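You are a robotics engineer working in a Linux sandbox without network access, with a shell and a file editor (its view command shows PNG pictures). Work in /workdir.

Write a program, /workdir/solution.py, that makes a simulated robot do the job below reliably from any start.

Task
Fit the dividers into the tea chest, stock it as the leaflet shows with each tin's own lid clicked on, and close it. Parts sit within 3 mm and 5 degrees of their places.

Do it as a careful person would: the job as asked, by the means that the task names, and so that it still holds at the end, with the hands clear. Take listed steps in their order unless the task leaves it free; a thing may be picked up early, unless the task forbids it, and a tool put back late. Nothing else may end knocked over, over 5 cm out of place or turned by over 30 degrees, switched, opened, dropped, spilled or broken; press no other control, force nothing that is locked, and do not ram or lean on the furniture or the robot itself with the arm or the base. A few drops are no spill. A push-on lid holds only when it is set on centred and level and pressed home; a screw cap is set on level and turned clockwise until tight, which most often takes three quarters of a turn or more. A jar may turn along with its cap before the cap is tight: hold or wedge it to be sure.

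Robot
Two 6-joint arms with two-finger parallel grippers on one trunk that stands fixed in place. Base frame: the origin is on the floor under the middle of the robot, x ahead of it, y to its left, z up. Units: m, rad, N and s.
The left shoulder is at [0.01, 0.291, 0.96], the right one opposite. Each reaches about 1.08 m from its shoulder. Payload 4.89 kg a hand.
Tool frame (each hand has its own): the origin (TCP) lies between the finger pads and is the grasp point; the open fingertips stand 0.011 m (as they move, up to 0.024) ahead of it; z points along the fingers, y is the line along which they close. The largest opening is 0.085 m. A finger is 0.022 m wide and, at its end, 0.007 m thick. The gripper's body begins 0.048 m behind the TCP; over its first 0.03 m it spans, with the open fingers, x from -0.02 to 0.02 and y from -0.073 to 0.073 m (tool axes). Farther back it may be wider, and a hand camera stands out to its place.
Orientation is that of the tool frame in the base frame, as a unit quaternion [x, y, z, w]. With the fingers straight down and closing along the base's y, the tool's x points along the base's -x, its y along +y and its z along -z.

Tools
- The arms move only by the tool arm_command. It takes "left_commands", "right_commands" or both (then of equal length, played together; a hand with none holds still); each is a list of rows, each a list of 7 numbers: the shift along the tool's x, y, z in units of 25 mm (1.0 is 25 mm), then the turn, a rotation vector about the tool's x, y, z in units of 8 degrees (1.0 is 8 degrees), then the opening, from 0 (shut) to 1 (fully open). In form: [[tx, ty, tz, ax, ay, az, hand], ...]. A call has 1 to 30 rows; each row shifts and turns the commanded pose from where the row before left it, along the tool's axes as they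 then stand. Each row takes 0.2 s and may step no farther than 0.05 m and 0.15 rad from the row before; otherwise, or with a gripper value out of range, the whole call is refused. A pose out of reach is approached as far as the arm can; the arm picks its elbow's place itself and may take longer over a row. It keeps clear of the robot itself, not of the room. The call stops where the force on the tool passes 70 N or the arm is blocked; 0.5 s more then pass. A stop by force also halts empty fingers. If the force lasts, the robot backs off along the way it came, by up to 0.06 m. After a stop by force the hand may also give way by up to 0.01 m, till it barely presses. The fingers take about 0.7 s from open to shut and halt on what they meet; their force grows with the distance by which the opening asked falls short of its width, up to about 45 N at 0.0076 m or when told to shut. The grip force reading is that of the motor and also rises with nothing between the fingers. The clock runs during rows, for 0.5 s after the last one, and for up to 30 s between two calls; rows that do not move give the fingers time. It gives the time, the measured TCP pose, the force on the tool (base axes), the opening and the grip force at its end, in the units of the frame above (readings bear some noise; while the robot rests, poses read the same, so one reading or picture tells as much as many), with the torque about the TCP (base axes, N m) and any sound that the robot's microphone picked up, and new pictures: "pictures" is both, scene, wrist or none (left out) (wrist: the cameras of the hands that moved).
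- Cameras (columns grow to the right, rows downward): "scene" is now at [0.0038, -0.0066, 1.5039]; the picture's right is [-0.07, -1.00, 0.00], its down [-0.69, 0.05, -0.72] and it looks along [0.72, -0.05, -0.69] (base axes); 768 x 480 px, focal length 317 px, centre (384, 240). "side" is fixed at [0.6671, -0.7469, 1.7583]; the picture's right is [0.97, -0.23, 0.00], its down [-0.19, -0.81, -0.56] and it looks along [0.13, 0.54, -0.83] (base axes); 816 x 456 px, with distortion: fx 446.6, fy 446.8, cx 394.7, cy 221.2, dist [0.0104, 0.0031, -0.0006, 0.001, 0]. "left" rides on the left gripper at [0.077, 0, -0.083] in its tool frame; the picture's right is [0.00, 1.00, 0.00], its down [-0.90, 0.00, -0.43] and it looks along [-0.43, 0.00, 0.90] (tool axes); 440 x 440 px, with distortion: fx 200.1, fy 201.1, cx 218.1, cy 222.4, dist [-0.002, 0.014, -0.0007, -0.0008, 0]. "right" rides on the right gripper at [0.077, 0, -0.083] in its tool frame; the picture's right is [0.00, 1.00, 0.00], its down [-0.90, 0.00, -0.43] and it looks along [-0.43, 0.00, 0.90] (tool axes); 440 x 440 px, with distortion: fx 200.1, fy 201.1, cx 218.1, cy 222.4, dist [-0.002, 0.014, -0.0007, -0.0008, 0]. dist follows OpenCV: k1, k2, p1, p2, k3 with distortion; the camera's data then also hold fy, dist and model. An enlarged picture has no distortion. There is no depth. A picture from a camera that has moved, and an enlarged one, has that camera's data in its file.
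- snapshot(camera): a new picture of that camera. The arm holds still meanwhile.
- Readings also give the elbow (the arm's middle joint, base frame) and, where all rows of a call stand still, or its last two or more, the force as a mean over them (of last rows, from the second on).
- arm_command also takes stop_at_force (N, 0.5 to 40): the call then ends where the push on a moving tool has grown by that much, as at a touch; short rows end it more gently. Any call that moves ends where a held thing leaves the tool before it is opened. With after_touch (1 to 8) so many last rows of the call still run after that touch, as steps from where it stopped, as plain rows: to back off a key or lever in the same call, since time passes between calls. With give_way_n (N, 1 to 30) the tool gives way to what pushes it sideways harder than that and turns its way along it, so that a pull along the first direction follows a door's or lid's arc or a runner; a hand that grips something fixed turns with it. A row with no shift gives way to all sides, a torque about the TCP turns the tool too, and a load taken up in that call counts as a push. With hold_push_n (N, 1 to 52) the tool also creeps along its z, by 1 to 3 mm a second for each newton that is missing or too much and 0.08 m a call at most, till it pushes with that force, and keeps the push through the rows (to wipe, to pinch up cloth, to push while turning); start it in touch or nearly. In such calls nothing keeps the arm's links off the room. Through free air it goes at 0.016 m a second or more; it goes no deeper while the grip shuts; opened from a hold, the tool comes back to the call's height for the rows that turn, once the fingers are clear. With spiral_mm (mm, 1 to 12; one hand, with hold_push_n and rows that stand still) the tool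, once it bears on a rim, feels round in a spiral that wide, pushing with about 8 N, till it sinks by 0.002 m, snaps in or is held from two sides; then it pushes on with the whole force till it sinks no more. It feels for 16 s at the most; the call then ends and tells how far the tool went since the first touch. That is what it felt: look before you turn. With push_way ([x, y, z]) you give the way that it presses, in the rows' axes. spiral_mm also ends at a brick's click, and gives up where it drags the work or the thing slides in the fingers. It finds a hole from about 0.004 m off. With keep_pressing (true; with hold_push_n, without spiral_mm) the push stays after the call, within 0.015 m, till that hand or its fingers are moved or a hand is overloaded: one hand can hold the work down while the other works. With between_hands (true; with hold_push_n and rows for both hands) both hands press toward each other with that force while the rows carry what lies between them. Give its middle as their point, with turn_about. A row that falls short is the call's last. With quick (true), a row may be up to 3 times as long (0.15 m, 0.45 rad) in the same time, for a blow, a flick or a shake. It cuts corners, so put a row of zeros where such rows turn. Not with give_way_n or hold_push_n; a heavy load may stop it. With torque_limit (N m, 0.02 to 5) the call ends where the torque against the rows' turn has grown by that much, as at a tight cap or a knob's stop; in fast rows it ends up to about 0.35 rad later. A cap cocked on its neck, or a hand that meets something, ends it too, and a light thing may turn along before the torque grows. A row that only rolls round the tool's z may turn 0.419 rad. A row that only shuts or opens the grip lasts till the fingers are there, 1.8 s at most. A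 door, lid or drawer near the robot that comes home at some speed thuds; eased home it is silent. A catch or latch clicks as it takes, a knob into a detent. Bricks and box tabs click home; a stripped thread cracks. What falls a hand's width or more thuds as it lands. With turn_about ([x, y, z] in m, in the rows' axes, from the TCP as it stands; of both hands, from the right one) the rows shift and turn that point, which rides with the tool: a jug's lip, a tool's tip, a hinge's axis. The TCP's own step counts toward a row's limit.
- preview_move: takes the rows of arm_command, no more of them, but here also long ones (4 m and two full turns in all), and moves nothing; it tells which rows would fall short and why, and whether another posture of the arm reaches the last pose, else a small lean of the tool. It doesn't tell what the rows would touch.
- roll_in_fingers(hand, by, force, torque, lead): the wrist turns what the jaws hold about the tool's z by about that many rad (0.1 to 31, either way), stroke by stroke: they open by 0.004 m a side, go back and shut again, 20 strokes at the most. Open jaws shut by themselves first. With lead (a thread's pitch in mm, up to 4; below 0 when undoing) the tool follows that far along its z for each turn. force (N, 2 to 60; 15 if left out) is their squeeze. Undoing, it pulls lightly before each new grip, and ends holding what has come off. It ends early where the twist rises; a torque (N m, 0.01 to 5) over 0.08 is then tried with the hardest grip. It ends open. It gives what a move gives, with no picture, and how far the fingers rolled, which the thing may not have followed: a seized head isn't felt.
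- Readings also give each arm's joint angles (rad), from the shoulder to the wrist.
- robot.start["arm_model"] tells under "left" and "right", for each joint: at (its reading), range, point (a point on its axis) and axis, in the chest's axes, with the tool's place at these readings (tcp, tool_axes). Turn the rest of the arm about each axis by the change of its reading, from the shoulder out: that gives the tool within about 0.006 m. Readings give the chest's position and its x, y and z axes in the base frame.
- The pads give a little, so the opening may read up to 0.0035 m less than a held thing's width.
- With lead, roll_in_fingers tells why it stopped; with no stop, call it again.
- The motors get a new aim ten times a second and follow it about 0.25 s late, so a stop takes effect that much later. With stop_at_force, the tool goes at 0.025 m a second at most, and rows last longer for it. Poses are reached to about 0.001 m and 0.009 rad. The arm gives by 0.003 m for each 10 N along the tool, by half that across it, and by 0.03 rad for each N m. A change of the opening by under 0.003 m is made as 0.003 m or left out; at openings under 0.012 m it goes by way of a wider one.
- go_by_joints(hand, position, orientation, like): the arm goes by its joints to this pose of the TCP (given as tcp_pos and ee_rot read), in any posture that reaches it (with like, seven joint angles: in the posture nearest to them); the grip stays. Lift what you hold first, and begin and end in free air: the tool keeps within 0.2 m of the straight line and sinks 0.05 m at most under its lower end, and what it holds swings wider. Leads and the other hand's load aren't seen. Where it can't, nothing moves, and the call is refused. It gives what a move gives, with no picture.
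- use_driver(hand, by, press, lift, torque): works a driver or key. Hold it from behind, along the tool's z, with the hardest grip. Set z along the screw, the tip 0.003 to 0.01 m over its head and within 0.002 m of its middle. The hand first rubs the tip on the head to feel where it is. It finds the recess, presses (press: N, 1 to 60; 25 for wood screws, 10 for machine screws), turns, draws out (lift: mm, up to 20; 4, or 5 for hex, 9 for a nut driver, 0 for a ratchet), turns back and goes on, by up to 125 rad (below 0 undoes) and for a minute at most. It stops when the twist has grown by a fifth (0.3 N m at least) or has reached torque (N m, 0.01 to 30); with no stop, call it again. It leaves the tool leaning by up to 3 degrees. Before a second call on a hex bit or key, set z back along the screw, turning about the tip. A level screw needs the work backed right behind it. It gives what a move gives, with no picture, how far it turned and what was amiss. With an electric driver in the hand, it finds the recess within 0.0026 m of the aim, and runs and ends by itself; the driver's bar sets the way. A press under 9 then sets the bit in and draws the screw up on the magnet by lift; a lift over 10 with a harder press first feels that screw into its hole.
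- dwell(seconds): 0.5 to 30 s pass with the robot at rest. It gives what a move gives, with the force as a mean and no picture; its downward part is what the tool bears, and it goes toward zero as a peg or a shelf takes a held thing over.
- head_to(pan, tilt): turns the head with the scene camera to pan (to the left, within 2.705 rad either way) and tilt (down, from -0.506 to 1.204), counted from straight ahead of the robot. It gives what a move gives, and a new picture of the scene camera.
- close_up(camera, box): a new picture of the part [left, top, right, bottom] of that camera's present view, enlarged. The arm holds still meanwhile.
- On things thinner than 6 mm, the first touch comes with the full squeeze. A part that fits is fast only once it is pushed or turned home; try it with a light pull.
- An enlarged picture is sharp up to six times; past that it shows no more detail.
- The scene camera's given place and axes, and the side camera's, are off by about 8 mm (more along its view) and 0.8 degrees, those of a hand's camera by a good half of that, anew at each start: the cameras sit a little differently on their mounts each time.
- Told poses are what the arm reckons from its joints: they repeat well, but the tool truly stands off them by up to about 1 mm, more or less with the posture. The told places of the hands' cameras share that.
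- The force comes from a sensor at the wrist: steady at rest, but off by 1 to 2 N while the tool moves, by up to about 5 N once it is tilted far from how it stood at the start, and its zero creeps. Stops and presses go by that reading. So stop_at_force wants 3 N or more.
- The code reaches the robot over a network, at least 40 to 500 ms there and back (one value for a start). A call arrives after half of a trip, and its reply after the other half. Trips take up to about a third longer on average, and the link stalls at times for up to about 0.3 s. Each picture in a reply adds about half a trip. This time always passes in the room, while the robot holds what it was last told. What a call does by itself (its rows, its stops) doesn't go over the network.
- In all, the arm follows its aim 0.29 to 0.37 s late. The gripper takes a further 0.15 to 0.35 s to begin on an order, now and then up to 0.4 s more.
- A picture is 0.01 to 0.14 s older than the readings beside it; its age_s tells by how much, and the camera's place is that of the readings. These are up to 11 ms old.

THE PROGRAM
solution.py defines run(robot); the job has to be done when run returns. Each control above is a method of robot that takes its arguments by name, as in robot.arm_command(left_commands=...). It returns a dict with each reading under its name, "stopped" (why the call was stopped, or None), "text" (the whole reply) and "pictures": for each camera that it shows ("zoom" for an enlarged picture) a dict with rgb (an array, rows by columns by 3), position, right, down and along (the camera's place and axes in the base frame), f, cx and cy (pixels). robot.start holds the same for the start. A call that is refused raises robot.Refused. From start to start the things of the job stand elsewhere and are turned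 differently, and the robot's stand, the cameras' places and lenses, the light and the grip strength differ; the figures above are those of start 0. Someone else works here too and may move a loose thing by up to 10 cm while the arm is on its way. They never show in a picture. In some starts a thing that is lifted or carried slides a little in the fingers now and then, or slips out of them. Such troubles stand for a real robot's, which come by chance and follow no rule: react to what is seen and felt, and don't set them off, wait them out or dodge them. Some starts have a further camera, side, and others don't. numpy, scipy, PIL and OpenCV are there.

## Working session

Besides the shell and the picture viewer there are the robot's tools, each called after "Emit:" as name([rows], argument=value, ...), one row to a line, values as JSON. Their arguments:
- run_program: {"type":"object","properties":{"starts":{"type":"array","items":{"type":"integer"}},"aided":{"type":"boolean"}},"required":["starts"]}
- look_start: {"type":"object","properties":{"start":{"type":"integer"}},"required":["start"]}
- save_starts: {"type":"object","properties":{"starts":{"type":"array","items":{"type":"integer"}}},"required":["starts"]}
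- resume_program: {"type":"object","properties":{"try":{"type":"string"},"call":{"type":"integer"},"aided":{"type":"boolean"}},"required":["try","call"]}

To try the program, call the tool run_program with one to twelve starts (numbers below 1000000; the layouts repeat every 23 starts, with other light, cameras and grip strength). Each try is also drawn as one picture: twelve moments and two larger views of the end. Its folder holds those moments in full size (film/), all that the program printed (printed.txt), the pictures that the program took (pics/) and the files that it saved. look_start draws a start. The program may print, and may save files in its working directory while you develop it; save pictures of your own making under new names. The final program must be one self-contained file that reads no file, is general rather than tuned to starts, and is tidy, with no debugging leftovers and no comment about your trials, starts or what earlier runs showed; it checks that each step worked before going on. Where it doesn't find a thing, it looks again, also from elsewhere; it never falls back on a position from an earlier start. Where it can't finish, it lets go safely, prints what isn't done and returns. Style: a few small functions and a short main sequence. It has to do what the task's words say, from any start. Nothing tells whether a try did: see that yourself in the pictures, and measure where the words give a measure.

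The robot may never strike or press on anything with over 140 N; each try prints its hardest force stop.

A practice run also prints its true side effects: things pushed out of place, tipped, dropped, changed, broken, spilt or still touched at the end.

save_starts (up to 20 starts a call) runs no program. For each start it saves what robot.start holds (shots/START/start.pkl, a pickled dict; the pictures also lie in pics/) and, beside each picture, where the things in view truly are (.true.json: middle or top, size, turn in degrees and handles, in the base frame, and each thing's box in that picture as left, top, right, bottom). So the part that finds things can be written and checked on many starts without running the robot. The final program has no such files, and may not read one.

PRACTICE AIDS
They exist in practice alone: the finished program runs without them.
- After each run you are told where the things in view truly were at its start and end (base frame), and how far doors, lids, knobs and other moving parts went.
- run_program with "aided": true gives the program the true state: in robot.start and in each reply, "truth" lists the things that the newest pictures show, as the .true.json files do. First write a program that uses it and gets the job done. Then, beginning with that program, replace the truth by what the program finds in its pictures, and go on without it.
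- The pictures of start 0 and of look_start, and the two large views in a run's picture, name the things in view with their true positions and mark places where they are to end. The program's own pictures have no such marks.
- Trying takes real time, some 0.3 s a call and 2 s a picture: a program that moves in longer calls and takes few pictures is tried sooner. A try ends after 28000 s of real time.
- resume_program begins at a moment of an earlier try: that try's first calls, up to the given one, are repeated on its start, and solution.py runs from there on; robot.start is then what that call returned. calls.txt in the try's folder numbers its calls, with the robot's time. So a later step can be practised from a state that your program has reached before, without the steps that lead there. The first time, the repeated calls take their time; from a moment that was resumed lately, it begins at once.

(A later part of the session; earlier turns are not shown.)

```bash
cd /workdir; cat src/p3_vision.py
```

```text
# ---------------------------------------------------------------- seeing

# Colours against the table's, in logarithms: red - green, blue - green, brightness.
PALETTE = {'table': [(0, 0, 0), (0, 0, -0.4)],
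           'white': [(-0.07, 0.13, 0.85), (-0.07, 0.14, 0.45), (-0.05, 0.09, 0.1)],
           'dark': [(-0.06, 0.12, -1.0), (0.03, 0.08, -1.3)],
           'wood': [(0.24, -0.11, -0.45), (0.24, -0.11, -0.9), (0.36, -0.32, -0.85), (0.37, -0.3, -1.4)],
           'tan': [(0.12, -0.2, 0.1), (0.13, -0.23, -0.25), (0.15, -0.26, -0.65)],
           'tea': [(0.11, 0.07, -0.75), (-0.17, -0.22, -0.65)],
           'red': [(1.05, -0.03, -0.85), (0.9, 0.12, -0.45), (0.55, 0.03, -0.55)],
           'yellow': [(0.12, -1.15, -0.25), (0.1, -0.75, -0.2)],
           'green': [(-0.62, -0.35, -0.65), (-0.37, -0.17, -0.3)],
           'blue': [(-0.5, 0.69, -0.55), (-0.25, 0.5, -0.5)],
           'orange': [(0.54, -0.74, -0.4), (0.47, -0.48, -0.1), (0.32, -0.22, 0.15)],
           'teal': [(-0.85, 0.19, -0.4), (-0.48, 0.13, -0.45), (-0.27, 0.07, -0.55)],
           'purple': [(0.26, 0.74, -0.35), (0.15, 0.45, -0.35)]}
COLOURS = list(PALETTE)
ANY_WAY = (1, 1, 1), (1, 1, 1)


def camera_pose(picture):
    axes = np.array([picture[name] for name in ('right', 'down', 'along')]).T
    return pose(1000 * np.asarray(picture['position']) - TABLE_TOP, Rotation.from_matrix(axes).as_rotvec())


def colour_shares(shades):
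    """How likely each colour of the palette is, for pixels given against the table's colour."""
    red, green, blue = np.moveaxis(np.log(shades + 0.1), -1, 0)
    a, b, light = red - green, blue - green, (red + green + blue) / 3 - 0.1
    likelihoods = []
    for samples in PALETTE.values():
        total = 0
        for a0, b0, light0 in samples:
            depth = np.hypot(a0, b0)
            c, s = np.float32((a0 / depth, b0 / depth) if depth else (1, 0))
            along, across = np.float32((0.03 + 0.15 * depth, 0.03 + 0.06 * depth))
            miss = ((c * a + s * b - float(depth)) / along) ** 2 + ((c * b - s * a) / across) ** 2
            total = total + (1 + (miss + ((light - light0) / 0.28) ** 2) / 8) ** -5.5 / (along * across)
        likelihoods.append(total)
    return np.array(likelihoods) / np.sum(likelihoods, 0)


def commonest(pixels):
    """The colour around which most of the pixels lie."""
    red, green, blue = np.log(pixels + 5).T
    tones = np.column_stack([red - green, blue - green, (red + green + blue) / 12])
    peak = np.median(tones, 0)
    for width in (0.1, 0.06, 0.05, 0.05, 0.05):
        weights = np.exp(-0.5 * (length(tones - peak) / width) ** 2)
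        peak = weights @ tones / weights.sum()
    return np.float32(weights @ pixels / weights.sum())


class View:
    """A picture with its camera, and the parts of the hand that may be in the way."""

    def __init__(self, picture, eye, blockers=()):
        self.eye, self.told, self.blockers = eye, camera_pose(picture), list(blockers)
        self.f, self.centre = picture['f'], np.array([picture['cx'], picture['cy']]) - 0.5
        self.rgb = np.asarray(picture['rgb'], np.float32)
        self.size = np.array(self.rgb.shape[1::-1])
        self.tones = cv2.GaussianBlur(self.rgb, (0, 0), 0.8)
        self.shares = None

    @property
    def pose(self):
        return self.told @ self.eye.error

    def project(self, points):
        q = (points - self.pose[:3, 3]) @ self.pose[:3, :3]
        return self.f * q[..., :2] / np.maximum(q[..., 2:], 1) + self.centre

    def inside(self, pixels, border=0):
        return ((pixels >= border) & (pixels <= self.size - 1 - border)).all(-1)

    def onto(self, pixels, height):
        """Where the pixels' rays meet a level plane."""
        rays = np.column_stack([(pixels - self.centre) / self.f, np.ones(len(pixels))]) @ self.pose[:3, :3].T
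        return self.pose[:3, 3] + rays * ((height - self.pose[2, 3]) / np.minimum(rays[:, 2], -1e-3))[:, None]

    def share(self, colour):
        """How likely the colour is at each pixel."""
        if self.shares is None:
            self.shares = colour_shares(cv2.GaussianBlur(self.rgb, (0, 0), 1) / self.eye.table)
        return self.shares[COLOURS.index(colour)]

    def evidence(self, colour, others):
        """1 where the colour shows, -1 on the bare table, a little under 0 where something else does."""
        if colour == 'tea':
            return sum(map(self.share, ('tea', 'wood', 'tan', 'dark', 'green'))) - 0.3 - 0.7 * self.share('table')
        if colour == 'paper':
            return self.evidence('white', [])
        if colour == 'stock':
            return 0.3 + 0.7 * self.share('wood') - 1.3 * self.share('table')
        taken = np.zeros(self.rgb.shape[:2], np.uint8)
        for thing in others:
            for part in thing.shape.parts if thing.colour == colour else thing.shape.shows.get(colour, []):
                pixels = np.clip(self.project(carried(thing.pose, part.corners)), -9999, 9999)
                cv2.fillConvexPoly(taken, cv2.convexHull(pixels.astype(np.int32)), 1)
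        taken = cv2.dilate(taken, np.ones((5, 5)))
        return 1.3 * self.share(colour) * (1 - taken) - 0.3 - 0.7 * self.share('table')

    def hidden(self, points, things, grow):
        """Which points lie behind the things or the hand."""
        hidden = np.zeros(len(points), bool)
        for thing in list(things) + self.blockers:
            local = carried(inv(thing.pose), np.vstack([self.pose[:3, 3], points]))
            for part in thing.shape.parts:
                hidden |= part.hides(local[0], local[1:], grow)
        return hidden


class Eye:
    """A camera on the head or on a hand, with its mounting error and the table's colour as it sees it."""

    def __init__(self, robot, name, arm=None):
        self.robot, self.name, self.arm, self.picture = robot, name, arm, robot.start['pictures'][name]
        self.mount = inv(arm.pose) @ camera_pose(self.picture) if arm else None
        self.error, self.table = np.eye(4), None
        self.trust, self.blur = (1, 0.6) if arm else (0.25, 1)

    def look(self, points, blockers=()):
        """A picture enlarged around the points."""
        camera = self.arm.pose @ self.mount if self.arm else camera_pose(self.picture)
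        q = carried(inv(camera @ self.error), points)
        size = np.array(self.picture['rgb'].shape[1::-1])
        pixels = q[:, :2] / np.maximum(q[:, 2:], 10) * self.picture['f'] + (self.picture['cx'], self.picture['cy'])
        low, high = np.clip(pixels.min(0), 0, size), np.clip(pixels.max(0), 0, size)
        half = np.clip(((high - low) / size).max(), 1 / 6, 1) * size / 2
        middle = np.clip((low + high) / 2, half, size - half)
        reply = self.robot.close_up(camera=self.name, box=[round(v) for v in (*(middle - half), *(middle + half))])
        return View(reply['pictures']['zoom'], self, blockers)


def pick(image, pixels):
    """The image between its pixels; 0 outside it."""
    flat = pixels.reshape(-1, 2).astype(np.float32)
    maps = np.resize(flat, (len(flat) // 1000 + 1, 1000, 2))
    values = cv2.remap(image, maps, None, cv2.INTER_LINEAR).reshape(-1, *image.shape[2:])
    return values[:len(flat)].reshape(pixels.shape[:-1] + image.shape[2:])


def freedom(shape, shifts=(1, 1, 0), turns=(0, 0, 1), axes=np.eye(4)):
    """The ways a thing may move, as a matrix that maps unit steps to shifts and turns of about 1 mm."""
    R, none = axes[:3, :3], np.zeros((3, 3))
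    return np.block([[R * shifts, none], [none, R * turns / shape.radius]])


def shift(shape, A, B):
    """Roughly how far a thing's points move between two poses."""
    distance, angle = gap(A, B)
    return distance + 0.6 * shape.radius * angle * DEG


def colour_fit(thing, views, others, at=None):
    """A function that scores poses by the area of the right colour that they cover, and gives the area in view.

    With a pose at, what the other things would hide there is left out.
    """
    shape, layers = thing.shape, []
    for view in views:
        free = True if at is None else ~view.hidden(carried(at, shape.skin), others, 0)
        layers += [(view, free & (shape.paint == paint), view.evidence(paint or thing.colour, others if at is None else []))
                   for paint in np.unique(shape.paint) if (free & (shape.paint == paint)).any()]

    def score(T):
        total, seen = 0, 0
        for view, chosen, evidence in layers:
            eye = (inv(T) @ view.pose)[..., None, :3, 3]
            areas = np.maximum((unit(eye - shape.skin[chosen]) * shape.areas[chosen]).sum(-1), 0)
            pixels = view.project(carried(T, shape.skin[chosen]))
            total, seen = total + (areas * pick(evidence, pixels)).sum(-1), seen + (areas * view.inside(pixels)).sum(-1)
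        return total, seen
    return score


def climb(score, seeds, ways, stride, finest=0.5):
    """Improves the best seeds by random steps that shrink; gives the best pose and its score."""
    poses, scores = seeds, np.concatenate([score(some) for some in np.array_split(seeds, 1 + len(seeds) // 700)])
    for count, size in zip(np.geomspace(30, 3, 12).astype(int), np.geomspace(stride, finest, 12)):
        poses = poses[np.argsort(-scores)[:count]]
        twists = size * RANDOM.standard_normal((len(poses), 240 // len(poses), 6)) @ ways.T
        twists[:, 0] = 0
        tries = nudged(poses[:, None], twists)
        results = score(tries)
        poses, scores = tries[np.arange(len(poses)), results.argmax(1)], results.max(1)
    return poses[scores.argmax()], scores.max()


class Edges:
    """Points on a thing's edges at pose T, with the picture's contrast within reach (mm) across them."""

    def __init__(self, view, thing, T, others, reach):
        eye = (inv(T) @ view.pose)[:3, 3]
        points, tangents = map(np.concatenate, zip(*(part.contours(eye) for part in thing.shape.outline)))
        world = carried(T, points)
        pixels = view.project(world)
        keep = view.inside(pixels, 6) & ~view.hidden(world, others, 1)
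        keep &= ~np.any([part.hides(eye, points, -0.3) for part in thing.shape.parts], 0)
        self.view, self.points, self.pixels = view, points[keep], pixels[keep]
        self.scales = ((world[keep] - view.pose[:3, 3]) @ view.pose[:3, 2]) / view.f
        along = unit(view.project(carried(T, self.points + tangents[keep])) - self.pixels)
        self.normals = along[:, ::-1] * (1, -1)
        self.span = int(min(reach / self.scales.min(initial=9), 60)) + 4
        strips = self.pixels[:, None, None] + np.arange(-4, 5, 2)[:, None] * along[:, None, None] \
            + np.arange(-self.span, self.span + 1)[:, None, None] * self.normals[:, None, None]
        tones = pick(view.tones, strips).mean(2)
        contrast = length(np.diff(tones, axis=1)) / (25 + tones.mean((1, 2)))[:, None]
        before, peak, after = contrast[:, :-2], contrast[:, 1:-1], contrast[:, 2:]
        apex = (after - before) / np.maximum(4 * peak - 2 * after - 2 * before, 1e-6)
        self.places = np.arange(1.5 - self.span, self.span - 1) + np.clip(apex, -0.5, 0.5)
        self.peaks = np.where((peak >= before) & (peak > after), peak ** 2 / (peak ** 2 + 0.06 ** 2), 0)
        blur = max(1, view.eye.blur / self.scales.min(initial=9))
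        bell = -0.5 * (np.arange(-int(3 * blur), int(3 * blur) + 1) / blur) ** 2
        self.ridges = np.exp(grey_dilation(np.log(self.peaks + 1e-6), structure=bell[None])) if keep.any() else self.peaks

    def offsets(self, T):
        return ((self.view.project(carried(T, self.points)) - self.pixels) * self.normals).sum(-1)

    def score(self, T):
        column = np.clip(np.rint(self.offsets(T) + self.span - 1.5), 0, 2 * self.span - 3).astype(int)
        return self.ridges[np.arange(len(self.points)), column].sum(-1)

    def misses(self, T, sigma):
        """How far (mm) each point is from the edge it fits best, and how well it does."""
        misses = (self.offsets(T)[:, None] - self.places) * self.scales[:, None]
        worth = self.peaks * np.exp(-0.5 * misses ** 2 / (sigma ** 2 + 0.25 * self.scales[:, None] ** 2))
        best = np.arange(len(misses)), worth.argmax(1)
        return misses[best], worth[best]

    def rates(self, T):
        """How the misses change with a twist of the thing."""
        C, world = self.view.pose, carried(T, self.points)
        q = (world - C[:3, 3]) @ C[:3, :3]
        g = np.column_stack([self.normals, -(self.normals * q[:, :2]).sum(1) / q[:, 2]]) @ C[:3, :3].T
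        return np.hstack([g, np.cross(world - T[:3, 3], g)])


def adjust(T, edges, ways, stiffness):
    """Moves the pose till the edges agree best, against a spring that holds it where it was."""
    start, moved = T, np.zeros(6)
    for sigma in (1.5, 1, 0.7, 0.5, 0.4, 0.4):
        normal, pull = (1 + stiffness) * np.eye(6), -stiffness * moved
        for e in edges:
            (misses, weights), rates = e.misses(T, sigma), e.rates(T) @ ways
            weighted = rates.T * weights * e.view.eye.trust
            normal, pull = normal + weighted @ rates, pull - weighted @ misses
        moved += np.linalg.solve(normal, pull)
        T = nudged(start, ways @ moved)
    return T


def refine(thing, T, views, others, ways, reach=4, loyalty=0):
    """Fits the pose to the edges in the views; gives it and how well the edges then agree (0 to 1).

    The pose jumps only where that brings more than loyalty points onto edges.
    """
    start = T

    def score(U):
        moved = shift(thing.shape, start, U)
        return sum(e.score(U) * e.view.eye.trust ** 0.5 for e in edges) - 0.1 * moved - loyalty * np.minimum(moved / 2.5, 1)

    if reach:
        edges = [Edges(view, thing, T, others, 2 * reach) for view in views]
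        seeds = nudged(T, np.linspace(0, 0.6 * reach, 600)[:, None] * RANDOM.standard_normal((600, 6)) @ ways.T)
        T, _ = climb(score, seeds, ways, reach / 3, 0.15)
    edges = [Edges(view, thing, T, others, 3) for view in views]
    T = adjust(T, edges, ways, loyalty / 2)
    agreement = np.concatenate([e.misses(T, 0.5)[1] for e in edges])
    return T, agreement.sum() / max(len(agreement), 30)


def solve_mounts(T, sightings):
    """Notes the cameras' mounting errors from where each view saw the chest; gives its pose, None if they disagree."""
    eyes = list({id(view.eye): view.eye for view, _ in sightings}.values())
    play = np.array([6, 6, 10, 0.01, 0.01, 0.01])
    points = grid(spread(-125, 125, 50), spread(-67, 67, 50), (-37, 37))
    seen = np.array([carried(inv(view.pose) @ U, points) for view, U in sightings])
    weights = np.array([view.inside(view.project(carried(U, points))) for view, U in sightings])[..., None]

    def misses(x):
        chest = nudged(T, np.array([x[0], x[1], 0, 0, 0, x[2] / 100]))
        errors = [pose(e[:3], e[3:]) for e in x[3:].reshape(-1, 6) * play]
        q = np.array([carried(inv(view.told @ errors[eyes.index(view.eye)]) @ chest, points) for view, _ in sightings])
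        return weights * (q * seen[..., 2:] / q[..., 2:] - seen), chest, errors

    x = least_squares(lambda x: np.r_[misses(x)[0].ravel(), 0.7 * x[3:]], np.zeros(3 + 6 * len(eyes))).x
    left, chest, errors = misses(x)
    if length(left).mean(1).max() > 2:
        return None
    for eye, error in zip(eyes, errors):
        eye.error = error
    return chest


def search(thing, views, others, allowed, rest):
    """The pose, lying as rest does, that fits the thing's colour best; None where the colour does not show."""
    covered, seeds = colour_fit(thing, views, others), []
    for view in views:
        pixels = np.argwhere(view.evidence(thing.colour, others) > 0.4)[:, ::-1]
        if len(pixels) > 10:
            places = view.onto(RANDOM.choice(pixels, 20000), (rest @ pose(thing.shape.skin.mean(0)))[2, 3]) * (1, 1, 0)
            seeds += list(places[allowed(places)][:int(25 * thing.shape.radius) // len(views)])
    if not seeds:
        return None
    seeds = pose(seeds) @ spin(Z, RANDOM.uniform(0, 360, len(seeds))) @ rest
    ways, stride = freedom(thing.shape), 4 + thing.shape.radius / 8
    return climb(lambda T: covered(T)[0] - 1e6 * ~allowed(T[..., :3, 3]), seeds, ways, stride)[0]


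def search_freely(thing, views, others, allowed, rest):
    """Like search, for a thing that may lean or lie on others; it takes views from several sides."""
    shape, covered, points = thing.shape, colour_fit(thing, views, others), [np.zeros((0, 3))]
    evidence = [view.evidence(thing.colour, others) for view in views]
    for view, image in zip(views, evidence):
        if len(pixels := np.argwhere(image > 0.4)[:, ::-1]) > 10:
            points.append(view.onto(RANDOM.choice(pixels, 6000), RANDOM.uniform(0, 125, 6000)))
    points = np.concatenate(points)
    points = points[allowed(points)]
    if len(points) < 20:
        return None
    support = sum(pick(image, view.project(points)) for view, image in zip(views, evidence))
    points = RANDOM.choice(points[np.argsort(-support)[:len(points) // 6]], 3000)
    leans = pose(turn=RANDOM.normal(0, (0.45, min(0.45, 20 / shape.radius), 0), (3000, 3)))
    seeds = spin(Z, RANDOM.uniform(0, 360, 3000)) @ leans @ rest
    seeds = pose(points) @ seeds @ pose(-RANDOM.choice(shape.skin, 3000) * 0.8)

    def score(T):
        sunk = np.maximum(-carried(T, shape.corners)[..., 2].min(-1), 0)
        return covered(T)[0] - 100 * sunk
    ways = freedom(shape, *ANY_WAY)
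    best = climb(score, seeds, ways, 3 + shape.radius / 12, 1)[0]
    return climb(score, nudged(best, RANDOM.normal(0, 3, (300, 6)) @ ways.T), ways, 2, 0.3)[0]


@dataclass
class Sighting:
    """A pose with the share of its outline that has the right colour, and the agreement of its edges."""
    pose: np.ndarray
    fill: float
    edges: float

    @property
    def worth(self):
        return self.fill + self.edges

    @property
    def sure(self):
        return self.fill > 0.1 and self.edges > 0.4 and self.worth > 0.8

    @property
    def clear(self):
        return self.fill > 0.35 and self.edges > 0.7


def sighting(thing, T, views, others, ways, reach=4, loyalty=0):
    """Fits the pose to the views and rates the fit."""
    T, edges = refine(thing, T, views, others, ways, reach, loyalty)
    score, area = colour_fit(thing, views, others, T)(T)
    return Sighting(T, score / max(area, 100), edges)


def mark_votes(thing, views, others):
    """For the thing's pose and its flips: whether the marks show where they then would be; 0 where out of sight."""
    on, beside, facing = thing.shape.marks
    votes = np.zeros(1 + len(thing.shape.flips))
    for i, T in enumerate([thing.pose] + [thing.pose @ flip for flip in thing.shape.flips]):
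        for view in views:
            spots = carried(T, np.stack([on, beside]))
            pixels, slant = view.project(spots), unit(view.pose[:3, 3] - spots[0]) @ T[:3, :3] @ facing
            hidden = view.hidden(spots.reshape(-1, 3), others, 2).reshape(2, -1)
            seen = (slant > 0.1) & (view.inside(pixels, 2) & ~hidden).all(0)
            marked, plain = np.log(pick(view.tones, pixels) + 8)
            votes[i] += (seen * np.minimum(3 * slant, 1) * np.clip(length(marked - plain) / 0.22 - 1, -1, 1)).mean()
    return votes
```

```bash
cd /workdir; cat src/p4_arm.py; cat dev/hook.py; cat dev/off.py
```

```text
# ---------------------------------------------------------------- the arms

FULL_OPENING, CLEARANCE = 85.0, 14
HAND_BODY = [((-22, 22), (-75, 75), (-90, -48)),      # knuckles
             ((-45, 45), (-45, 45), (-200, -80)),     # body
             ((40, 102), (-26, 26), (-125, -78)),     # camera
             ((-59, -40), (-20, 20), (-127, -79)),    # plug
             ((-14, 14), (-55, 55), (-48, -38)),      # slanted links
             ((-14, 14), (-45, 45), (-38, -28))]
BODY_POINTS = np.concatenate([shell(*box, 13) for box in HAND_BODY])
JOINT_BALL = 62 * unit(shell((-1, 1), (-1, 1), (-1, 0), 0.5))


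def fingertip(width):
    """How far the fingertips stand ahead of the TCP at this opening."""
    return np.sqrt(57.5 ** 2 - (width / 2 - 5.6) ** 2) - 33


def finger_boxes(width):
    """Pad, backing and link of both fingers, in the tool frame."""
    y, z = width / 2, fingertip(width)
    one = [((-11, 11), (y, y + 7), (z - 37, z)), ((-7, 7), (y + 7, y + 12.5), (z - 45, z - 7)),
           ((-19, 19), (y, y + 35), (-60, z - 42))]
    return one + [(xs, (-ys[1], -ys[0]), zs) for xs, ys, zs in one]


def hand_points(width):
    fingers = [shell(*box, 9 if i % 3 == 2 else 3.7) for i, box in enumerate(finger_boxes(width))]
    return np.concatenate(fingers + [BODY_POINTS])


def hand_edges(width):
    """Few points that stand for the hand where it comes from above: the edges of its boxes."""
    points = []
    for i, box in enumerate(finger_boxes(width) + HAND_BODY):
        every = shell(*box, 4 if i in (0, 1, 3, 4) else 13)
        on_edge = ((every == every.min(0)) | (every == every.max(0))).sum(1) >= 2
        points.append(every[on_edge & (every[:, 2] > box[2][1] - (15 if i < 6 else 45))])
    return np.concatenate(points)


@lru_cache
def hand_shape(width, blocks=2):
    """The fingers and so many blocks of the hand's body."""
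    return Shape([Part(np.ptp(box, axis=1), np.mean(box, axis=1)) for box in finger_boxes(width) + HAND_BODY[:blocks]], 99)


class Ground:
    """A height map of the things on the table, each grown sideways by a margin."""
    LOW, HIGH = np.array([400, -800]), np.array([1350, 900])

    def __init__(self, things, margin):
        self.cell = 0.5 if margin < 4 else 2.0
        self.heights = np.zeros(((self.HIGH - self.LOW) / self.cell).astype(int)[::-1], np.float32)
        solids = [carried(t.pose, part.corners) for t in things for part in t.shape.parts]
        for corners in sorted(solids, key=lambda c: c[:, 2].max()):
            outline = cv2.convexHull(np.rint(16 * (corners[:, :2] - self.LOW) / self.cell).astype(np.int32))
            top = float(corners[:, 2].max())
            cv2.fillConvexPoly(self.heights, outline, top, shift=4)
            cv2.polylines(self.heights, [outline], True, top, max(1, round(2 * margin / self.cell)), shift=4)

    def cells(self, points):
        cell = np.rint((np.clip(points[..., :2], self.LOW, self.HIGH - 2) - self.LOW) / self.cell).astype(int)
        return cell[..., 1], cell[..., 0]

    def at(self, points):
        return self.heights[self.cells(points)]

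    def lack(self, points):
        """How far each set of points has to rise to be clear."""
        return (self.at(points) - points[..., 2]).max(-1)


def sweep(A, B, turns=0, via=(0, 0, 0), spacing=8):
    """Closely spaced poses from A to B: a turn about the vertical and a tilt, on a line bent by via."""
    D = B[:3, :3] @ A[:3, :3].T
    yaw = np.arctan2(D[1, 0] - D[0, 1], D[0, 0] + D[1, 1]) + 2 * np.pi * turns
    tilt = Rotation.from_matrix(pose(turn=-yaw * Z)[:3, :3] @ D).as_rotvec()
    a, b = A[:3, 3], B[:3, 3]
    n = max((length(b - a) + 2 * length(via)) / spacing, (abs(yaw) + length(tilt)) / 0.03, 1)
    t = np.linspace(0, 1, int(n) + 2)[:, None]
    path = pose(turn=t * yaw * Z) @ pose(turn=t * tilt) @ A
    path[:, :3, 3] = a + t * (b - a) + np.sin(np.pi * t) * via
    return path


class Arm:
    """One UR5e arm with its gripper."""

    def __init__(self, robot, side):
        self.robot, self.side, self.reading = robot, side, robot.start
        self.mirror = np.array([1, -1 if side == 'left' else 1, 1])
        self.base = 1000 * np.add(robot.start['chest position'], robot.start['arm_model'][side]['point'][0]) - TABLE_TOP
        self.home = pose(self.base + (400, -90 * self.mirror[1], 130)) @ DOWN
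        self.width, self.snaps = FULL_OPENING, 0
        self.load = self.jaws = self.grip = None
        self.aim, self.eye = self.pose, Eye(robot, side, self)

    @property
    def pose(self):
        return pose(1000 * np.array(self.reading[self.side + '_tcp_pos']) - TABLE_TOP,
                    Rotation.from_quat(self.reading[self.side + '_ee_rot']).as_rotvec())

    @property
    def opening(self):
        return 1000 * self.reading[self.side + '_opening']

    @property
    def lift(self):
        """The upward force on the tool, in N."""
        return self.reading[self.side + '_wrist_force'][2]

    @property
    def hand(self):
        return Thing('hand', hand_shape(max(0, round(self.opening))), pose=self.pose)

    def posture(self, T):
        """For tool poses: the strain (inf out of reach), the wrist's roll and the places of its last joints."""
        x, z = T[..., :3, 0] * self.mirror, T[..., :3, 2] * self.mirror
        wrist = (T[..., :3, 3] - self.base) * self.mirror - 242 * z
        pan = np.arctan2(wrist[..., 1], wrist[..., 0]) - np.arcsin(134 / np.maximum(length(wrist[..., :2]), 135))
        aside = np.stack([-np.sin(pan), np.cos(pan), 0 * pan], -1)
        back = unit(np.cross(aside, z))
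        forearm = wrist + 100 * back - 134 * aside
        roll = np.arctan2((np.cross(back, x) * z).sum(-1), (back * x).sum(-1))
        reach = length(forearm)
        able = (reach < 812) & (reach > 230) & (abs(roll) < 2.9) & (abs((aside * z).sum(-1)) < 0.95)
        strain = (np.maximum(reach - 785, 0) / 20) ** 2 + 3 * np.maximum(abs(roll) - 2.5, 0)
        joints = np.stack([wrist, wrist + 100 * back, forearm, 0.87 * forearm], -2)
        return np.where(able, strain, np.inf), roll, joints * self.mirror + self.base

    def lack(self, ground, T, points):
        """How far tool poses have to rise till these points of the tool and the wrist are clear."""
        balls = self.posture(T)[2][..., None, :] + JOINT_BALL
        return np.maximum(ground.lack(carried(T, points)), ground.lack(balls).max(-1))

    def route(self, start, goal, ground, points):
        """The cheapest way up, across and down, as legs of poses; None where there is none, unless it leads home."""
        inward = unit((self.base - (start + goal)[:3, 3] / 2) * (1, 1, 0))
        best, least = None, np.inf
        for bend, turns in grid((0, 60, 150), (0, 1, -1)):
            line = sweep(start, goal, turns, bend * inward)
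            if abs(np.diff(self.posture(line)[1])).max() > 1:
                continue
            z, lack, steps = line[:, 2, 3], self.lack(ground, line, points) + CLEARANCE, np.arange(len(line))
            for ramp in (1, 4):
                heights = (np.where(lack > 0, z + lack, -np.inf) - ramp * abs(steps - steps[:, None])).max(1)
                path = raised(line, np.maximum(heights - z, 0))
                strain = np.minimum(self.posture(path)[0], 99 if goal is self.home else np.inf)
                cost = 3 * max(lack.max(), 0) + bend + len(path) + 10 * ramp + 10 * strain.max() + strain.sum() / 10
                if cost < least:
                    best, least = [sweep(start, path[0]), path, sweep(path[-1], goal)], cost
        return best

    def send(self, rows, **options):
        """Plays the rows, counts the clicks heard and checks that the load is still held; gives why it stopped."""
        self.reading = self.robot.arm_command(**{self.side + '_commands': rows}, **options)
        distance, angle = gap(self.pose, self.aim)
        if self.reading['stopped'] or 'hold_push_n' in options or distance > 1.6 or angle > 0.8:
            self.aim = self.pose
        self.snaps += any('heard' in line and 'snap' in line for line in self.reading['text'].splitlines())
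        if self.load:
            self.load.pose = self.pose @ self.grip
            if 'left the tool' in (self.reading['stopped'] or '') or self.opening < max(self.jaws.width - 6, 2):
                slipped, self.load = self.load, None
                raise Trouble(f'the {slipped.name} slipped out')
        return self.reading['stopped']

    def still(self, count):
        return [[0.0] * 6 + [float(self.width / FULL_OPENING)]] * count

    def rows(self, poses):
        """The rows that lead from the aim through the poses."""
        poses = np.array([self.aim, *poses])
        shifts, turns = (inv(poses[:-1]) @ poses[1:])[:, :3, 3] / 25, turn_between(poses[:-1], poses[1:]) / (8 * DEG)
        return np.column_stack([shifts, turns, np.full(len(turns), self.width / FULL_OPENING)]).tolist()

    def follow(self, legs, step, **options):
        """Moves along the legs, pausing at their ends; gives the reason where it was stopped."""
        stations = []
        for leg in legs:
            moved = length(np.diff(leg[:, :3, 3], axis=0)).max() / step
            turned = length(turn_between(leg[:-1], leg[1:])).max() / 0.12
            if (len(leg) - 1) * max(moved, turned) > 0.002:
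                stride = max(1, int(1 / max(moved, turned)))
                stations += list(leg[stride:-1:stride]) + [leg[-1]] * 2
        for first in range(0, len(stations), 29):
            some = stations[first:first + 29]
            rows, self.aim = self.rows(some), some[-1]
            if stopped := self.send(rows + self.still(1), **options):
                return stopped
        return None

    def go(self, goal):
        self.follow_through([sweep(self.aim, goal)])

    def follow_through(self, legs):
        if stopped := self.follow(legs, 25 if self.load else 40):
            raise Trouble(stopped)

    def feel(self, goal, force, via=()):
        """Goes slowly toward the goal till it touches something; gives how far short it ended."""
        stops = [self.aim, *via, goal]
        stopped = self.follow([sweep(A, B, spacing=3) for A, B in zip(stops, stops[1:])], 3, stop_at_force=force)
        if stopped and 'as much as was asked' not in stopped:
            raise Trouble(stopped)
        return gap(self.pose, goal)[0]

    def bear_down(self, force, motion=None):
        """Pushes straight down with the force, then makes the motion under it."""
        rows = self.still(8)
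        if motion is not None:
            path = sweep(self.aim, motion @ self.aim, spacing=0.5)
            stations = np.linspace(0, len(path) - 1, 11 if len(path) < 40 else 22).astype(int)
            rows += self.rows(path[stations[1:]]) + self.still(1)
        self.send(rows, hold_push_n=force, push_way=(-self.aim[2, :3]).tolist())

    def set_width(self, width):
        self.width = float(np.clip(width, 0, FULL_OPENING))
        self.send(self.still(4))

    def release(self, width):
        self.load = None
        self.set_width(width)

    def outline(self):
        """Points on the hand and on what it holds, in the tool frame."""
        points = hand_points(max(self.opening, self.width, 0))
        if self.load:
            edges = np.concatenate([part.edges for part in self.load.shape.parts] + [self.load.shape.skin])
            points = np.concatenate([points, carried(self.grip, edges)])
        return points

    def ground(self, things):
        return Ground([thing for thing in things if thing is not self.load], 10)

    def above(self, T, things, least=0):
        """The pose drawn upward, in the plane between the jaws, till it is clear of the things."""
        way = unit(Z - T[2, 1] * T[:3, 1])
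        poses = pose(np.outer(np.arange(least, 240, 3), way)) @ T
        clear = self.lack(self.ground(things), poses, self.outline()) <= -CLEARANCE
        return poses[clear.argmax() if clear.any() else -1]

    def travel(self, goal, things):
        """Goes over the things to the goal, by way of home if need be."""
        ground, points = self.ground(things), self.outline()
        for stops in ([self.aim, goal], [self.aim, self.home, goal]):
            routes = [self.route(A, B, ground, points) for A, B in zip(stops, stops[1:])]
            if all(routes):
                return self.follow_through(sum(routes, []))
        raise NoRoom(f'no way for the {self.side} arm')

    def aims(self, target):
        """Tool poses at the target in many orientations, and a cost that is low for upright ones."""
        outward = np.arctan2(*(target - self.base)[1::-1]) / DEG
        swing, lean, yaw = grid(np.arange(-90, 91, 30), np.arange(0, 61, 6), np.arange(0, 360, 15)).T
        return pose(target) @ spin(Z, outward + swing) @ spin(Y, -lean) @ spin(Z, yaw) @ DOWN, lean / 20 + abs(swing) / 200

    def viewpoint(self, target, distance, things, liking=lambda T: 0):
        """A tool pose from which the hand's camera sees the target clear of the fingers."""
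        T, cost = self.aims(target)
        T = T @ pose(-self.eye.mount[:3, 3] - distance * unit(Z - 0.14 * X))
        cost += self.posture(T)[0] + self.posture(raised(T, 40))[0] / 4 + liking(T)
        cost[(T[:, 2, 3] < 125) | (lacks(self, T, cost, self.ground(things), [FULL_OPENING]) > -20)] = np.inf
        if not np.isfinite(cost.min()):
            raise NoRoom(f'no viewpoint for the {self.side} arm')
        return T[np.argmin(cost)]




# ================================================================ dev hook
import time as _time, pickle as _pickle, traceback as _tb, os as _os
np.set_printoptions(precision=1, suppress=True, linewidth=200)
_log = open('log.txt', 'w'); _S = dict(calls=0, pics=0, t=0, truth={}, bench=None, depth=0)
def log(*a): print('%4d %6.1f' % (_S['calls'], _S['t']), '  ' * _S['depth'], *a, file=_log, flush=True)
def _p(T):
    if T is None: return 'None'
    return '[%.1f %.1f %.1f yaw %.1f tilt %.1f]' % (*T[:3, 3], np.arctan2(T[1, 0], T[0, 0]) / DEG, slope(T[:3, 2]))
def _true(thing):
    c = [t for t in _S['truth'].get('all', []) if thing.name.rstrip(' 123') == t['name']]
    if not c or thing.pose is None: return ''
    t = min(c, key=lambda t: length(1000 * np.array(t['centre']) - TABLE_TOP - thing.at))
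    return 'TRUE %s yaw %s tilt %s' % (1000 * np.array(t['centre']) - TABLE_TOP, t.get('yaw'), t.get('tilt'))
class _Robot:
    def __init__(s, r): s._r = r; s.start = r.start; s.Refused = r.Refused
    def __getattr__(s, name):
        f = getattr(s._r, name)
        def g(**k):
            r = f(**k); _S['calls'] += 1; _S['t'] = r.get('t', _S['t']); _S['pics'] += len(r.get('pictures') or {})
            if r.get('truth'): _S['truth']['all'] = r['truth']
            if r.get('stopped'): log('STOP', r['stopped'][:95], r.get('left_wrist_force'), r.get('right_wrist_force'))
            for line in r['text'].splitlines():
                if line.startswith('heard'): log(line)
            return r
        return g
def _wrap(owner, name, before=None, after=None):
    f = owner[name] if isinstance(owner, dict) else getattr(owner, name)
    def g(*a, **k):
        if before: log(name, before(*a, **k))
        _S['depth'] += bool(before)
        try: r = f(*a, **k)
        except Trouble as e: log(name, 'TROUBLE', e); raise
        finally: _S['depth'] -= bool(before)
        if after: log(name, '->', after(r, *a, **k))
        return r
    owner.__setitem__(name, g) if isinstance(owner, dict) else setattr(owner, name, g)
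def _state(bench):
    return dict(things=[{k: ((bench.things.index(v) if v in bench.things[:20] else None) if isinstance(v, Thing) else v) for k, v in vars(t).items() if k != 'shape'} for t in bench.things[:20]], table=bench.table, room=bench.room.pose,
                 eyes=[(e.error, e.table, e.mount) for e in [bench.head] + [a.eye for a in bench.arms]], widths=[a.width for a in bench.arms],
                 arms=[({k: v for k, v in a.reading.items() if k.startswith(a.side)}, a.load and bench.things.index(a.load), a.grip) for a in bench.arms])
def _save(bench, thing):
    _pickle.dump({**_state(bench), 'thing': bench.things.index(thing)}, open('state_%04d.pkl' % _S['calls'], 'wb'))
    return thing.name + ' cpu %.0f pics %d' % (_time.process_time(), _S['pics'])
_views = open('views.pkl', 'wb'); _look = Bench.look
def _looked(b, eye, points):
    v = _look(b, eye, points); v.n = _S['n'] = _S.get('n', -1) + 1
    _pickle.dump({**_state(b), 'eye': eye.name, 'truth': _S['truth'].get('all'), 'call': _S['calls']}, _views); _views.flush()
    return v
Bench.look = _looked
_G = globals()
_wrap(_G, 'fit', _save)
_wrap(_G, 'find_again', _save)
_wrap(_G, 'make_room', lambda b, t: t.name)
_wrap(_G, 'review', lambda b, t: '')
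_wrap(_G, 'hand_over', lambda b, a: a.side)
_wrap(_G, 'free_hands', lambda b: '')
_wrap(_G, 'solve_mounts', None, lambda r, T, s: '%s n %d' % (_p(r), len(s)))
_wrap(_G, 'mark_votes', None, lambda r, *a: r.round(2).tolist())
_wrap(_G, 'take', lambda b, t: t.name + _p(t.pose), lambda r, b, t: 'opening %.1f force %.1f grip %s' % (r.arm.opening, r.arm.reading[r.arm.side + '_grip_force'], _p(r.arm.grip)))
_wrap(_G, 'set_down', lambda b, a, f: a.load.name)
_wrap(_G, 'press', lambda b, t, p, f, w=0 * Z, r=0 * Z: '%s at %s force %d drag %s %.1f' % (t.name, (inv(t.pose) @ pose(p))[:3, 3], f, w, length(r) / DEG))
def _fault(r, b, t):
    seat = nearest_twin(t, b.chest.pose @ t.seat); d = (carried(t.pose, t.shape.top) - carried(seat, t.shape.top)) @ b.chest.pose[:3, :3]
    tr = [x for x in _S['truth'].get('all', []) if x['name'] == 'tea chest']; me = [x for x in _S['truth'].get('all', []) if x['name'] == t.name.rstrip(' 123')]; true = ''
    if tr and me:
        me = min(me, key=lambda x: length(1000 * np.array(x['centre']) - TABLE_TOP - t.at))
        true = 'TRUE %s t%s' % (1000 * (np.array(me['centre']) - tr[0]['centre']) @ b.chest.pose[:3, :3] - t.seat[:3, 3], me.get('tilt'))
    return '%s off %s proud %.1f turn %.1f %s %s' % (t.name, d.mean(0), d[:, 2].max(), gap(t.pose, seat)[1], 'PUSH' if r else 'ok', true)
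_wrap(_G, 'remedy', None, _fault)
_wrap(Planner, 'best', None, lambda r, s: '%s cost %.1f tilt %.0f open %.0f final %s' % (r.arm.side, r.cost, slope(-r.tool[:3, 2]), r.opening, r.final))
_wrap(Planner, 'onward', None, lambda r, s, *a: 'tool %s drop %.1f final %s' % (_p(r[0] @ DOWN), r[1], r[2]))
_wrap(Arm, 'feel', None, lambda r, a, g, f, via=(): 'short %.1f err %s %.2f F %s twist %.2f' % (r, (a.pose - g)[:3, 3], gap(a.pose, g)[1], a.reading[a.side + '_wrist_force'], a.twist))
Arm.twist = property(lambda a: a.pose[:3, 1] @ a.reading[a.side + '_wrist_torque'])
_wrap(_G, 'hover', None, lambda r, b, a, f: 'F %s twist %.2f' % (a.reading[a.side + '_wrist_force'], a.twist))
_wrap(Bench, 'survey', lambda b, **k: '', lambda r, b, **k: [t.name for t in b.things if t.pose is None])
_wrap(Bench, 'seek', lambda b, t, *a: t.name + str(a), lambda r, b, t, *a: _p(t.pose) + _true(t))
_sighting = sighting
def sighting(thing, T, views, *a, **k):
    r = _sighting(thing, T, views, *a, **k)
    if any(v.eye.arm for v in views): log('  see', [v.n for v in views], thing.name, _p(r.pose), 'moved %.1f %.1f' % gap(T, r.pose), 'fill %.2f edges %.2f' % (r.fill, r.edges), _true(Thing(thing.name, None, pose=r.pose)))
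    return r
_check_grip = check_grip
def check_grip(b, arm, *a):
    old = arm.grip; r = _check_grip(b, arm, *a); R = arm.grip[:3, :3] @ old[:3, :3].T
    log('grip change', (arm.grip - old)[:3, 3], 'turn %.1f slid %.1f' % (np.arctan2(R[0, 2], R[0, 0]) / DEG, r)); return r
_run = run
def run(robot):
    robot = _Robot(robot)
    try:
        if RESUME:
            st = _pickle.load(open(RESUME, 'rb')); _S['calls'] = int(RESUME[-8:-4])
            first = _pickle.load(open('/workdir/shots/0/start.pkl', 'rb'))
            now = robot.dwell(seconds=0.5); _S['calls'] += 0
            pics = {n: robot.snapshot(camera=n)['pictures'][n] for n in ('scene', 'left', 'right')}
            robot.start = {**first, **now, 'pictures': pics}
            bench = Bench(robot); bench.table = st['table']; bench.room = Thing('room', room_shape(*(bench.table[0] + 25), bench.table[1, 0] + 90), pose=st['room'])
            for t, d in zip(bench.things, st['things']):
                vars(t).update({k: x for k, x in d.items() if k != 'colour'}); t.host = None if d['host'] is None else bench.things[d['host']]
            for e, v in zip([bench.head] + [a.eye for a in bench.arms], st['eyes']): e.error, e.table, e.mount = v
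            for a, w in zip(bench.arms, st['widths']): a.width = w
            resumed(bench, bench.things[st['thing']])
        elif DRILL:
            drill(robot)
        else:
            _run(robot)
    except Exception:
        log(_tb.format_exc()); print(_tb.format_exc().splitlines()[-1])
    log('END cpu %.0f pics %d' % (_time.process_time(), _S['pics']))
def _attempt(f, bench, *a):
    try: f(bench, *a); log('DRILL OK')
    except Trouble as e:
        log('DRILL FAILED', e)
        try: free_hands(bench)
        except Trouble: pass
def _topple(bench, thing):
    log('DRILL topple', thing.name); bench.survey()
    if thing in bench.dividers:
        arm = take(bench, thing).arm
        spot = Planner(bench, thing).free_spots(bench.arms, spin(Z, range(0, 360, 30)))[1]
        tools = raised(spot, 55) @ spin(X, 25) @ inv(arm.grip)
        arm.travel(tools[(arm.posture(tools)[0] + arm.posture(raised(tools, 100))[0] + gap(arm.pose, tools)[1] / 200).argmin()], bench.known())
        arm.release(40); arm.go(arm.above(arm.pose, bench.known(), 50))
    else:
        thing.pose = thing.pose @ spin(X, 180)
        for _ in range(1 + (thing.shape is LID or _rng.random() < 0.3)):
            set_down(bench, take(bench, thing).arm, False)
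    find_again(bench, thing)
_rng = np.random.default_rng(_os.getpid()); _send = Arm.send; _dropped = set()
def _sent(arm, rows, **k):
    t = arm.load
    if DRILL == 'drops' and t and len(rows) > 8 and not k and t.name not in _dropped:
        _dropped.add(t.name)
        if _rng.random() < 0.4:
            n = int(_rng.integers(2, len(rows) - 2)); log('DRILL drop', t.name, 'row', n, 'of', len(rows))
            arm.load, arm.width = None, min(arm.opening + 14, 85); arm.aim = arm.home
            _send(arm, rows[:n] + [r[:6] + [arm.width / 85] for r in rows[n:n + 3]]); arm.aim = arm.pose
            t.pose = arm.pose @ arm.grip; raise Trouble('drill drop')
    return _send(arm, rows, **k)
Arm.send = _sent
def drill(robot):
    bench = Bench(robot); prepare(bench); (tins, lids), cartons = lay_out(bench)
    if DRILL == 'drops':
        for t in bench.dividers + tins: _attempt(fit, bench, t)
        for t, l in zip(tins, lids): _attempt(close_tin, bench, t, l)
        for t in cartons: _attempt(fit, bench, t)
        _attempt(review, bench, lids + cartons); _attempt(fit, bench, bench.cover)
    else:
        i = int(_rng.integers(4))
        for t in bench.dividers[:3] if DRILL == 'flat' or _rng.random() < 0.45 else [tins[i], lids[i], cartons[i]]:
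            _attempt(_topple, bench, t)
            _attempt(close_tin, bench, tins[i], t) if t.shape is LID else _attempt(fit, bench, t)
    free_hands(bench)
def resumed(bench, thing):
    order = bench.dividers + sorted(bench.tins.values(), key=lambda t: -abs(t.seat[0, 3]) - t.seat[0, 3] / -100) 
    order += [bench.lids[t.colour] for t in order[4:]] + sorted(bench.cartons.values(), key=lambda t: abs(t.seat[0, 3]) + t.seat[0, 3] / 100) + [bench.cover]
    if RECOVER == 1: find_again(bench, thing)
    if RECOVER == 2: return review(bench, [t for t in order[8:16] if t.host is bench.chest]), free_hands(bench)
    for t in order[order.index(thing):][:LIMIT]:
        if t is bench.cover: review(bench, order[8:16])
        close_tin(bench, bench.tins[t.colour], t) if t.shape is LID else fit(bench, t)
    free_hands(bench)
import sys,glob,json,time; sys.path.insert(0,'/workdir/dev')
from geo import load
from truth import truth
from PIL import Image
exec(''.join(open(f'/workdir/src/{n}.py').read() for n in('p1_geometry','p2_things','p3_vision','p4_arm','p5_bench','p6_plan')))
np.set_printoptions(precision=2,suppress=True,linewidth=170)
class FakeEye:
    def __init__(s,trust=1): s.error=np.eye(4); s.table=None; s.trust=trust; s.blur=.6
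def draw(view,things,gain=1.4,scale=2,matches=None):
    im=cv2.resize(np.clip(view.rgb*gain,0,255).astype(np.uint8),None,fx=scale,fy=scale,interpolation=cv2.INTER_CUBIC)
    for t in things:
        if t.pose is None: continue
        eye=(inv(t.pose)@view.pose)[:3,3]
        for p in t.shape.outline:
            pts=p.contours(eye)[0]; pts=pts[~np.any([q.hides(eye,pts,-.3) for q in t.shape.parts],0)]
            for u,v in (view.project(carried(t.pose,pts))+.5)*scale:
                if 0<=u<im.shape[1]-1 and 0<=v<im.shape[0]-1: im[int(v):int(v)+1+(scale>1),int(u):int(u)+1+(scale>1)]=(0,255,255) if t.colour not in('teal','white') else (255,0,255)
    return im
def sheet(ims,n,f='/tmp/a.png'):
    h=max(i.shape[0] for i in ims); w=max(i.shape[1] for i in ims); W=np.zeros((h*((len(ims)+n-1)//n),w*n,3),np.uint8)
    for k,i in enumerate(ims): W[k//n*h:k//n*h+i.shape[0],k%n*w:k%n*w+i.shape[1]]=i
    Image.fromarray(W).save(f)
def true_things(s):
    out=[]
    for t in truth(s%23):
        n=t['name']; c=n.split()[0]
        sh,col=(COVER,'wood') if n=='tea chest lid' else (CHEST,'wood') if n=='tea chest' else (LONG,'tan') if c=='long' else (SHORT,'tan') if c=='short' else (LID,c) if 'lid' in n else (TIN,c) if 'tin' in n else (CARTON,c)
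        T=pose(1000*np.array(t['centre'])-TABLE_TOP)@spin(Z,t['yaw'])
        if sh is LID: T[2,3]=5.5
        out.append(Thing(n,sh,col,T))
    return out
def dataset():
    for d in sorted(glob.glob('/workdir/runs/01[23]_*')):
        s=int(d.split('start')[1]); fs=sorted(glob.glob(d+'/pics/*zoom.png')); eyes=[FakeEye() for i in range(3)]
        views=[View(load(f),eyes[0 if i<5 else 1 if i<9 else 2]) for i,f in enumerate(fs)]
        things=true_things(s); g=grid(np.arange(650,1000,8),np.arange(-400,500,8),[0.])
        for e in eyes:
            px=[]
            for v in views:
                if v.eye is e:
                    uv=v.project(g); ok=v.inside(uv)&~v.hidden(g,things,12); px.append(pick(v.rgb,uv[ok]))
            e.table=np.median(np.concatenate(px),0)
        yield s,views,eyes,things
def calibrated():
    import pickle; cal=pickle.load(open('/workdir/dev/cal.pkl','rb'))
    for s,views,eyes,things in dataset():
        [t for t in things if t.shape is CHEST][0].pose=cal[s][0]
        for e,x in zip(eyes,cal[s][1]): e.error=x
        yield s,views,eyes,things
def feats(sh):
    r,g,b=np.moveaxis(np.log(sh+0.1),-1,0); return np.stack([r-g,b-g,(r+g+b)/3-0.1],-1)
from PIL import ImageDraw
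def rectv(v,T,xr,yr,res,step=10,gain=1.6):
    xs=np.arange(*xr,res); ys=np.arange(yr[1],yr[0],-res); g=grid(ys,xs,[0.])[:,[1,0,2]]
    im=Image.fromarray(np.clip(gain*pick(v.rgb,v.project(carried(T,g))),0,255).astype(np.uint8).reshape(len(ys),len(xs),3)); d=ImageDraw.Draw(im)
    for x in np.arange(np.ceil(xr[0]/step)*step,xr[1],step):
        u=(x-xr[0])/res; d.line([u,0,u,8],fill='cyan'); d.text((u+1,8),'%g'%x,fill='cyan')
        for y in np.arange(np.ceil(yr[0]/step)*step,yr[1],step): d.point((u,(yr[1]-y)/res),fill='cyan')
    for y in np.arange(np.ceil(yr[0]/step)*step,yr[1],step):
        w=(yr[1]-y)/res; d.line([0,w,8,w],fill='cyan'); d.text((9,w-4),'%g'%y,fill='cyan')
    return np.array(im)
import pickle
class _R: pass
class Run:
    """Offline access to the views of a dev run: Run('016_start24').view(n) / .bench(n)"""
    def __init__(s,name):
        s.dir=glob.glob(f'/workdir/runs/{name}*')[0]; s.files=sorted(glob.glob(s.dir+'/pics/*zoom.png'),key=lambda f:int(f.split('/')[-1].split('_')[0])); s.states=[]
        with open(s.dir+'/views.pkl','rb') as f:
            try:
                while True: s.states.append(pickle.load(f))
            except EOFError: pass
        s.files=s.files[len(s.files)-len(s.states):]
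    def bench(s,n):
        st=s.states[n]; r=_R(); r.start=pickle.load(open('/workdir/shots/0/start.pkl','rb')); b=Bench(r); b.table=st['table']; b.room=Thing('room',None if b.table is None else room_shape(*(b.table[0]+25),b.table[1,0]+90),pose=st['room'])
        for t,d in zip(b.things,st['things']):
            vars(t).update({k:x for k,x in d.items() if k!='colour'}); t.host=None if d['host'] is None else b.things[d['host']]
        for e,v in zip([b.head]+[a.eye for a in b.arms],st['eyes']): e.error,e.table,e.mount=v
        for a,w,(rd,ld,g) in zip(b.arms,st['widths'],st['arms']):
            a.width,a.reading,a.grip=w,rd,g; a.aim=a.pose; a.load=None if ld is None else b.things[ld]
        return b
    def view(s,n):
        b=s.bench(n); eye={'scene':b.head,'left':b.arms[0].eye,'right':b.arms[1].eye}[s.states[n]['eye']]
        v=View(load(s.files[n]),eye,[a.hand for a in b.arms if eye.arm in(None,a)]); v.n=n; return v
    def truth(s,n,name): return [(1000*np.array(t['centre'])-TABLE_TOP,t.get('yaw'),t.get('tilt')) for t in s.states[n]['truth'] or [] if t['name']==name.rstrip(' 123')]
def named(b,name): return [t for t in b.things if t.name.startswith(name)][0]
def ps(T): return '[%.1f %.1f %.1f yaw %.1f tilt %.1f]' % (*T[:3, 3], np.arctan2(T[1, 0], T[0, 0]) / DEG, slope(T[:3, 2]))
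```

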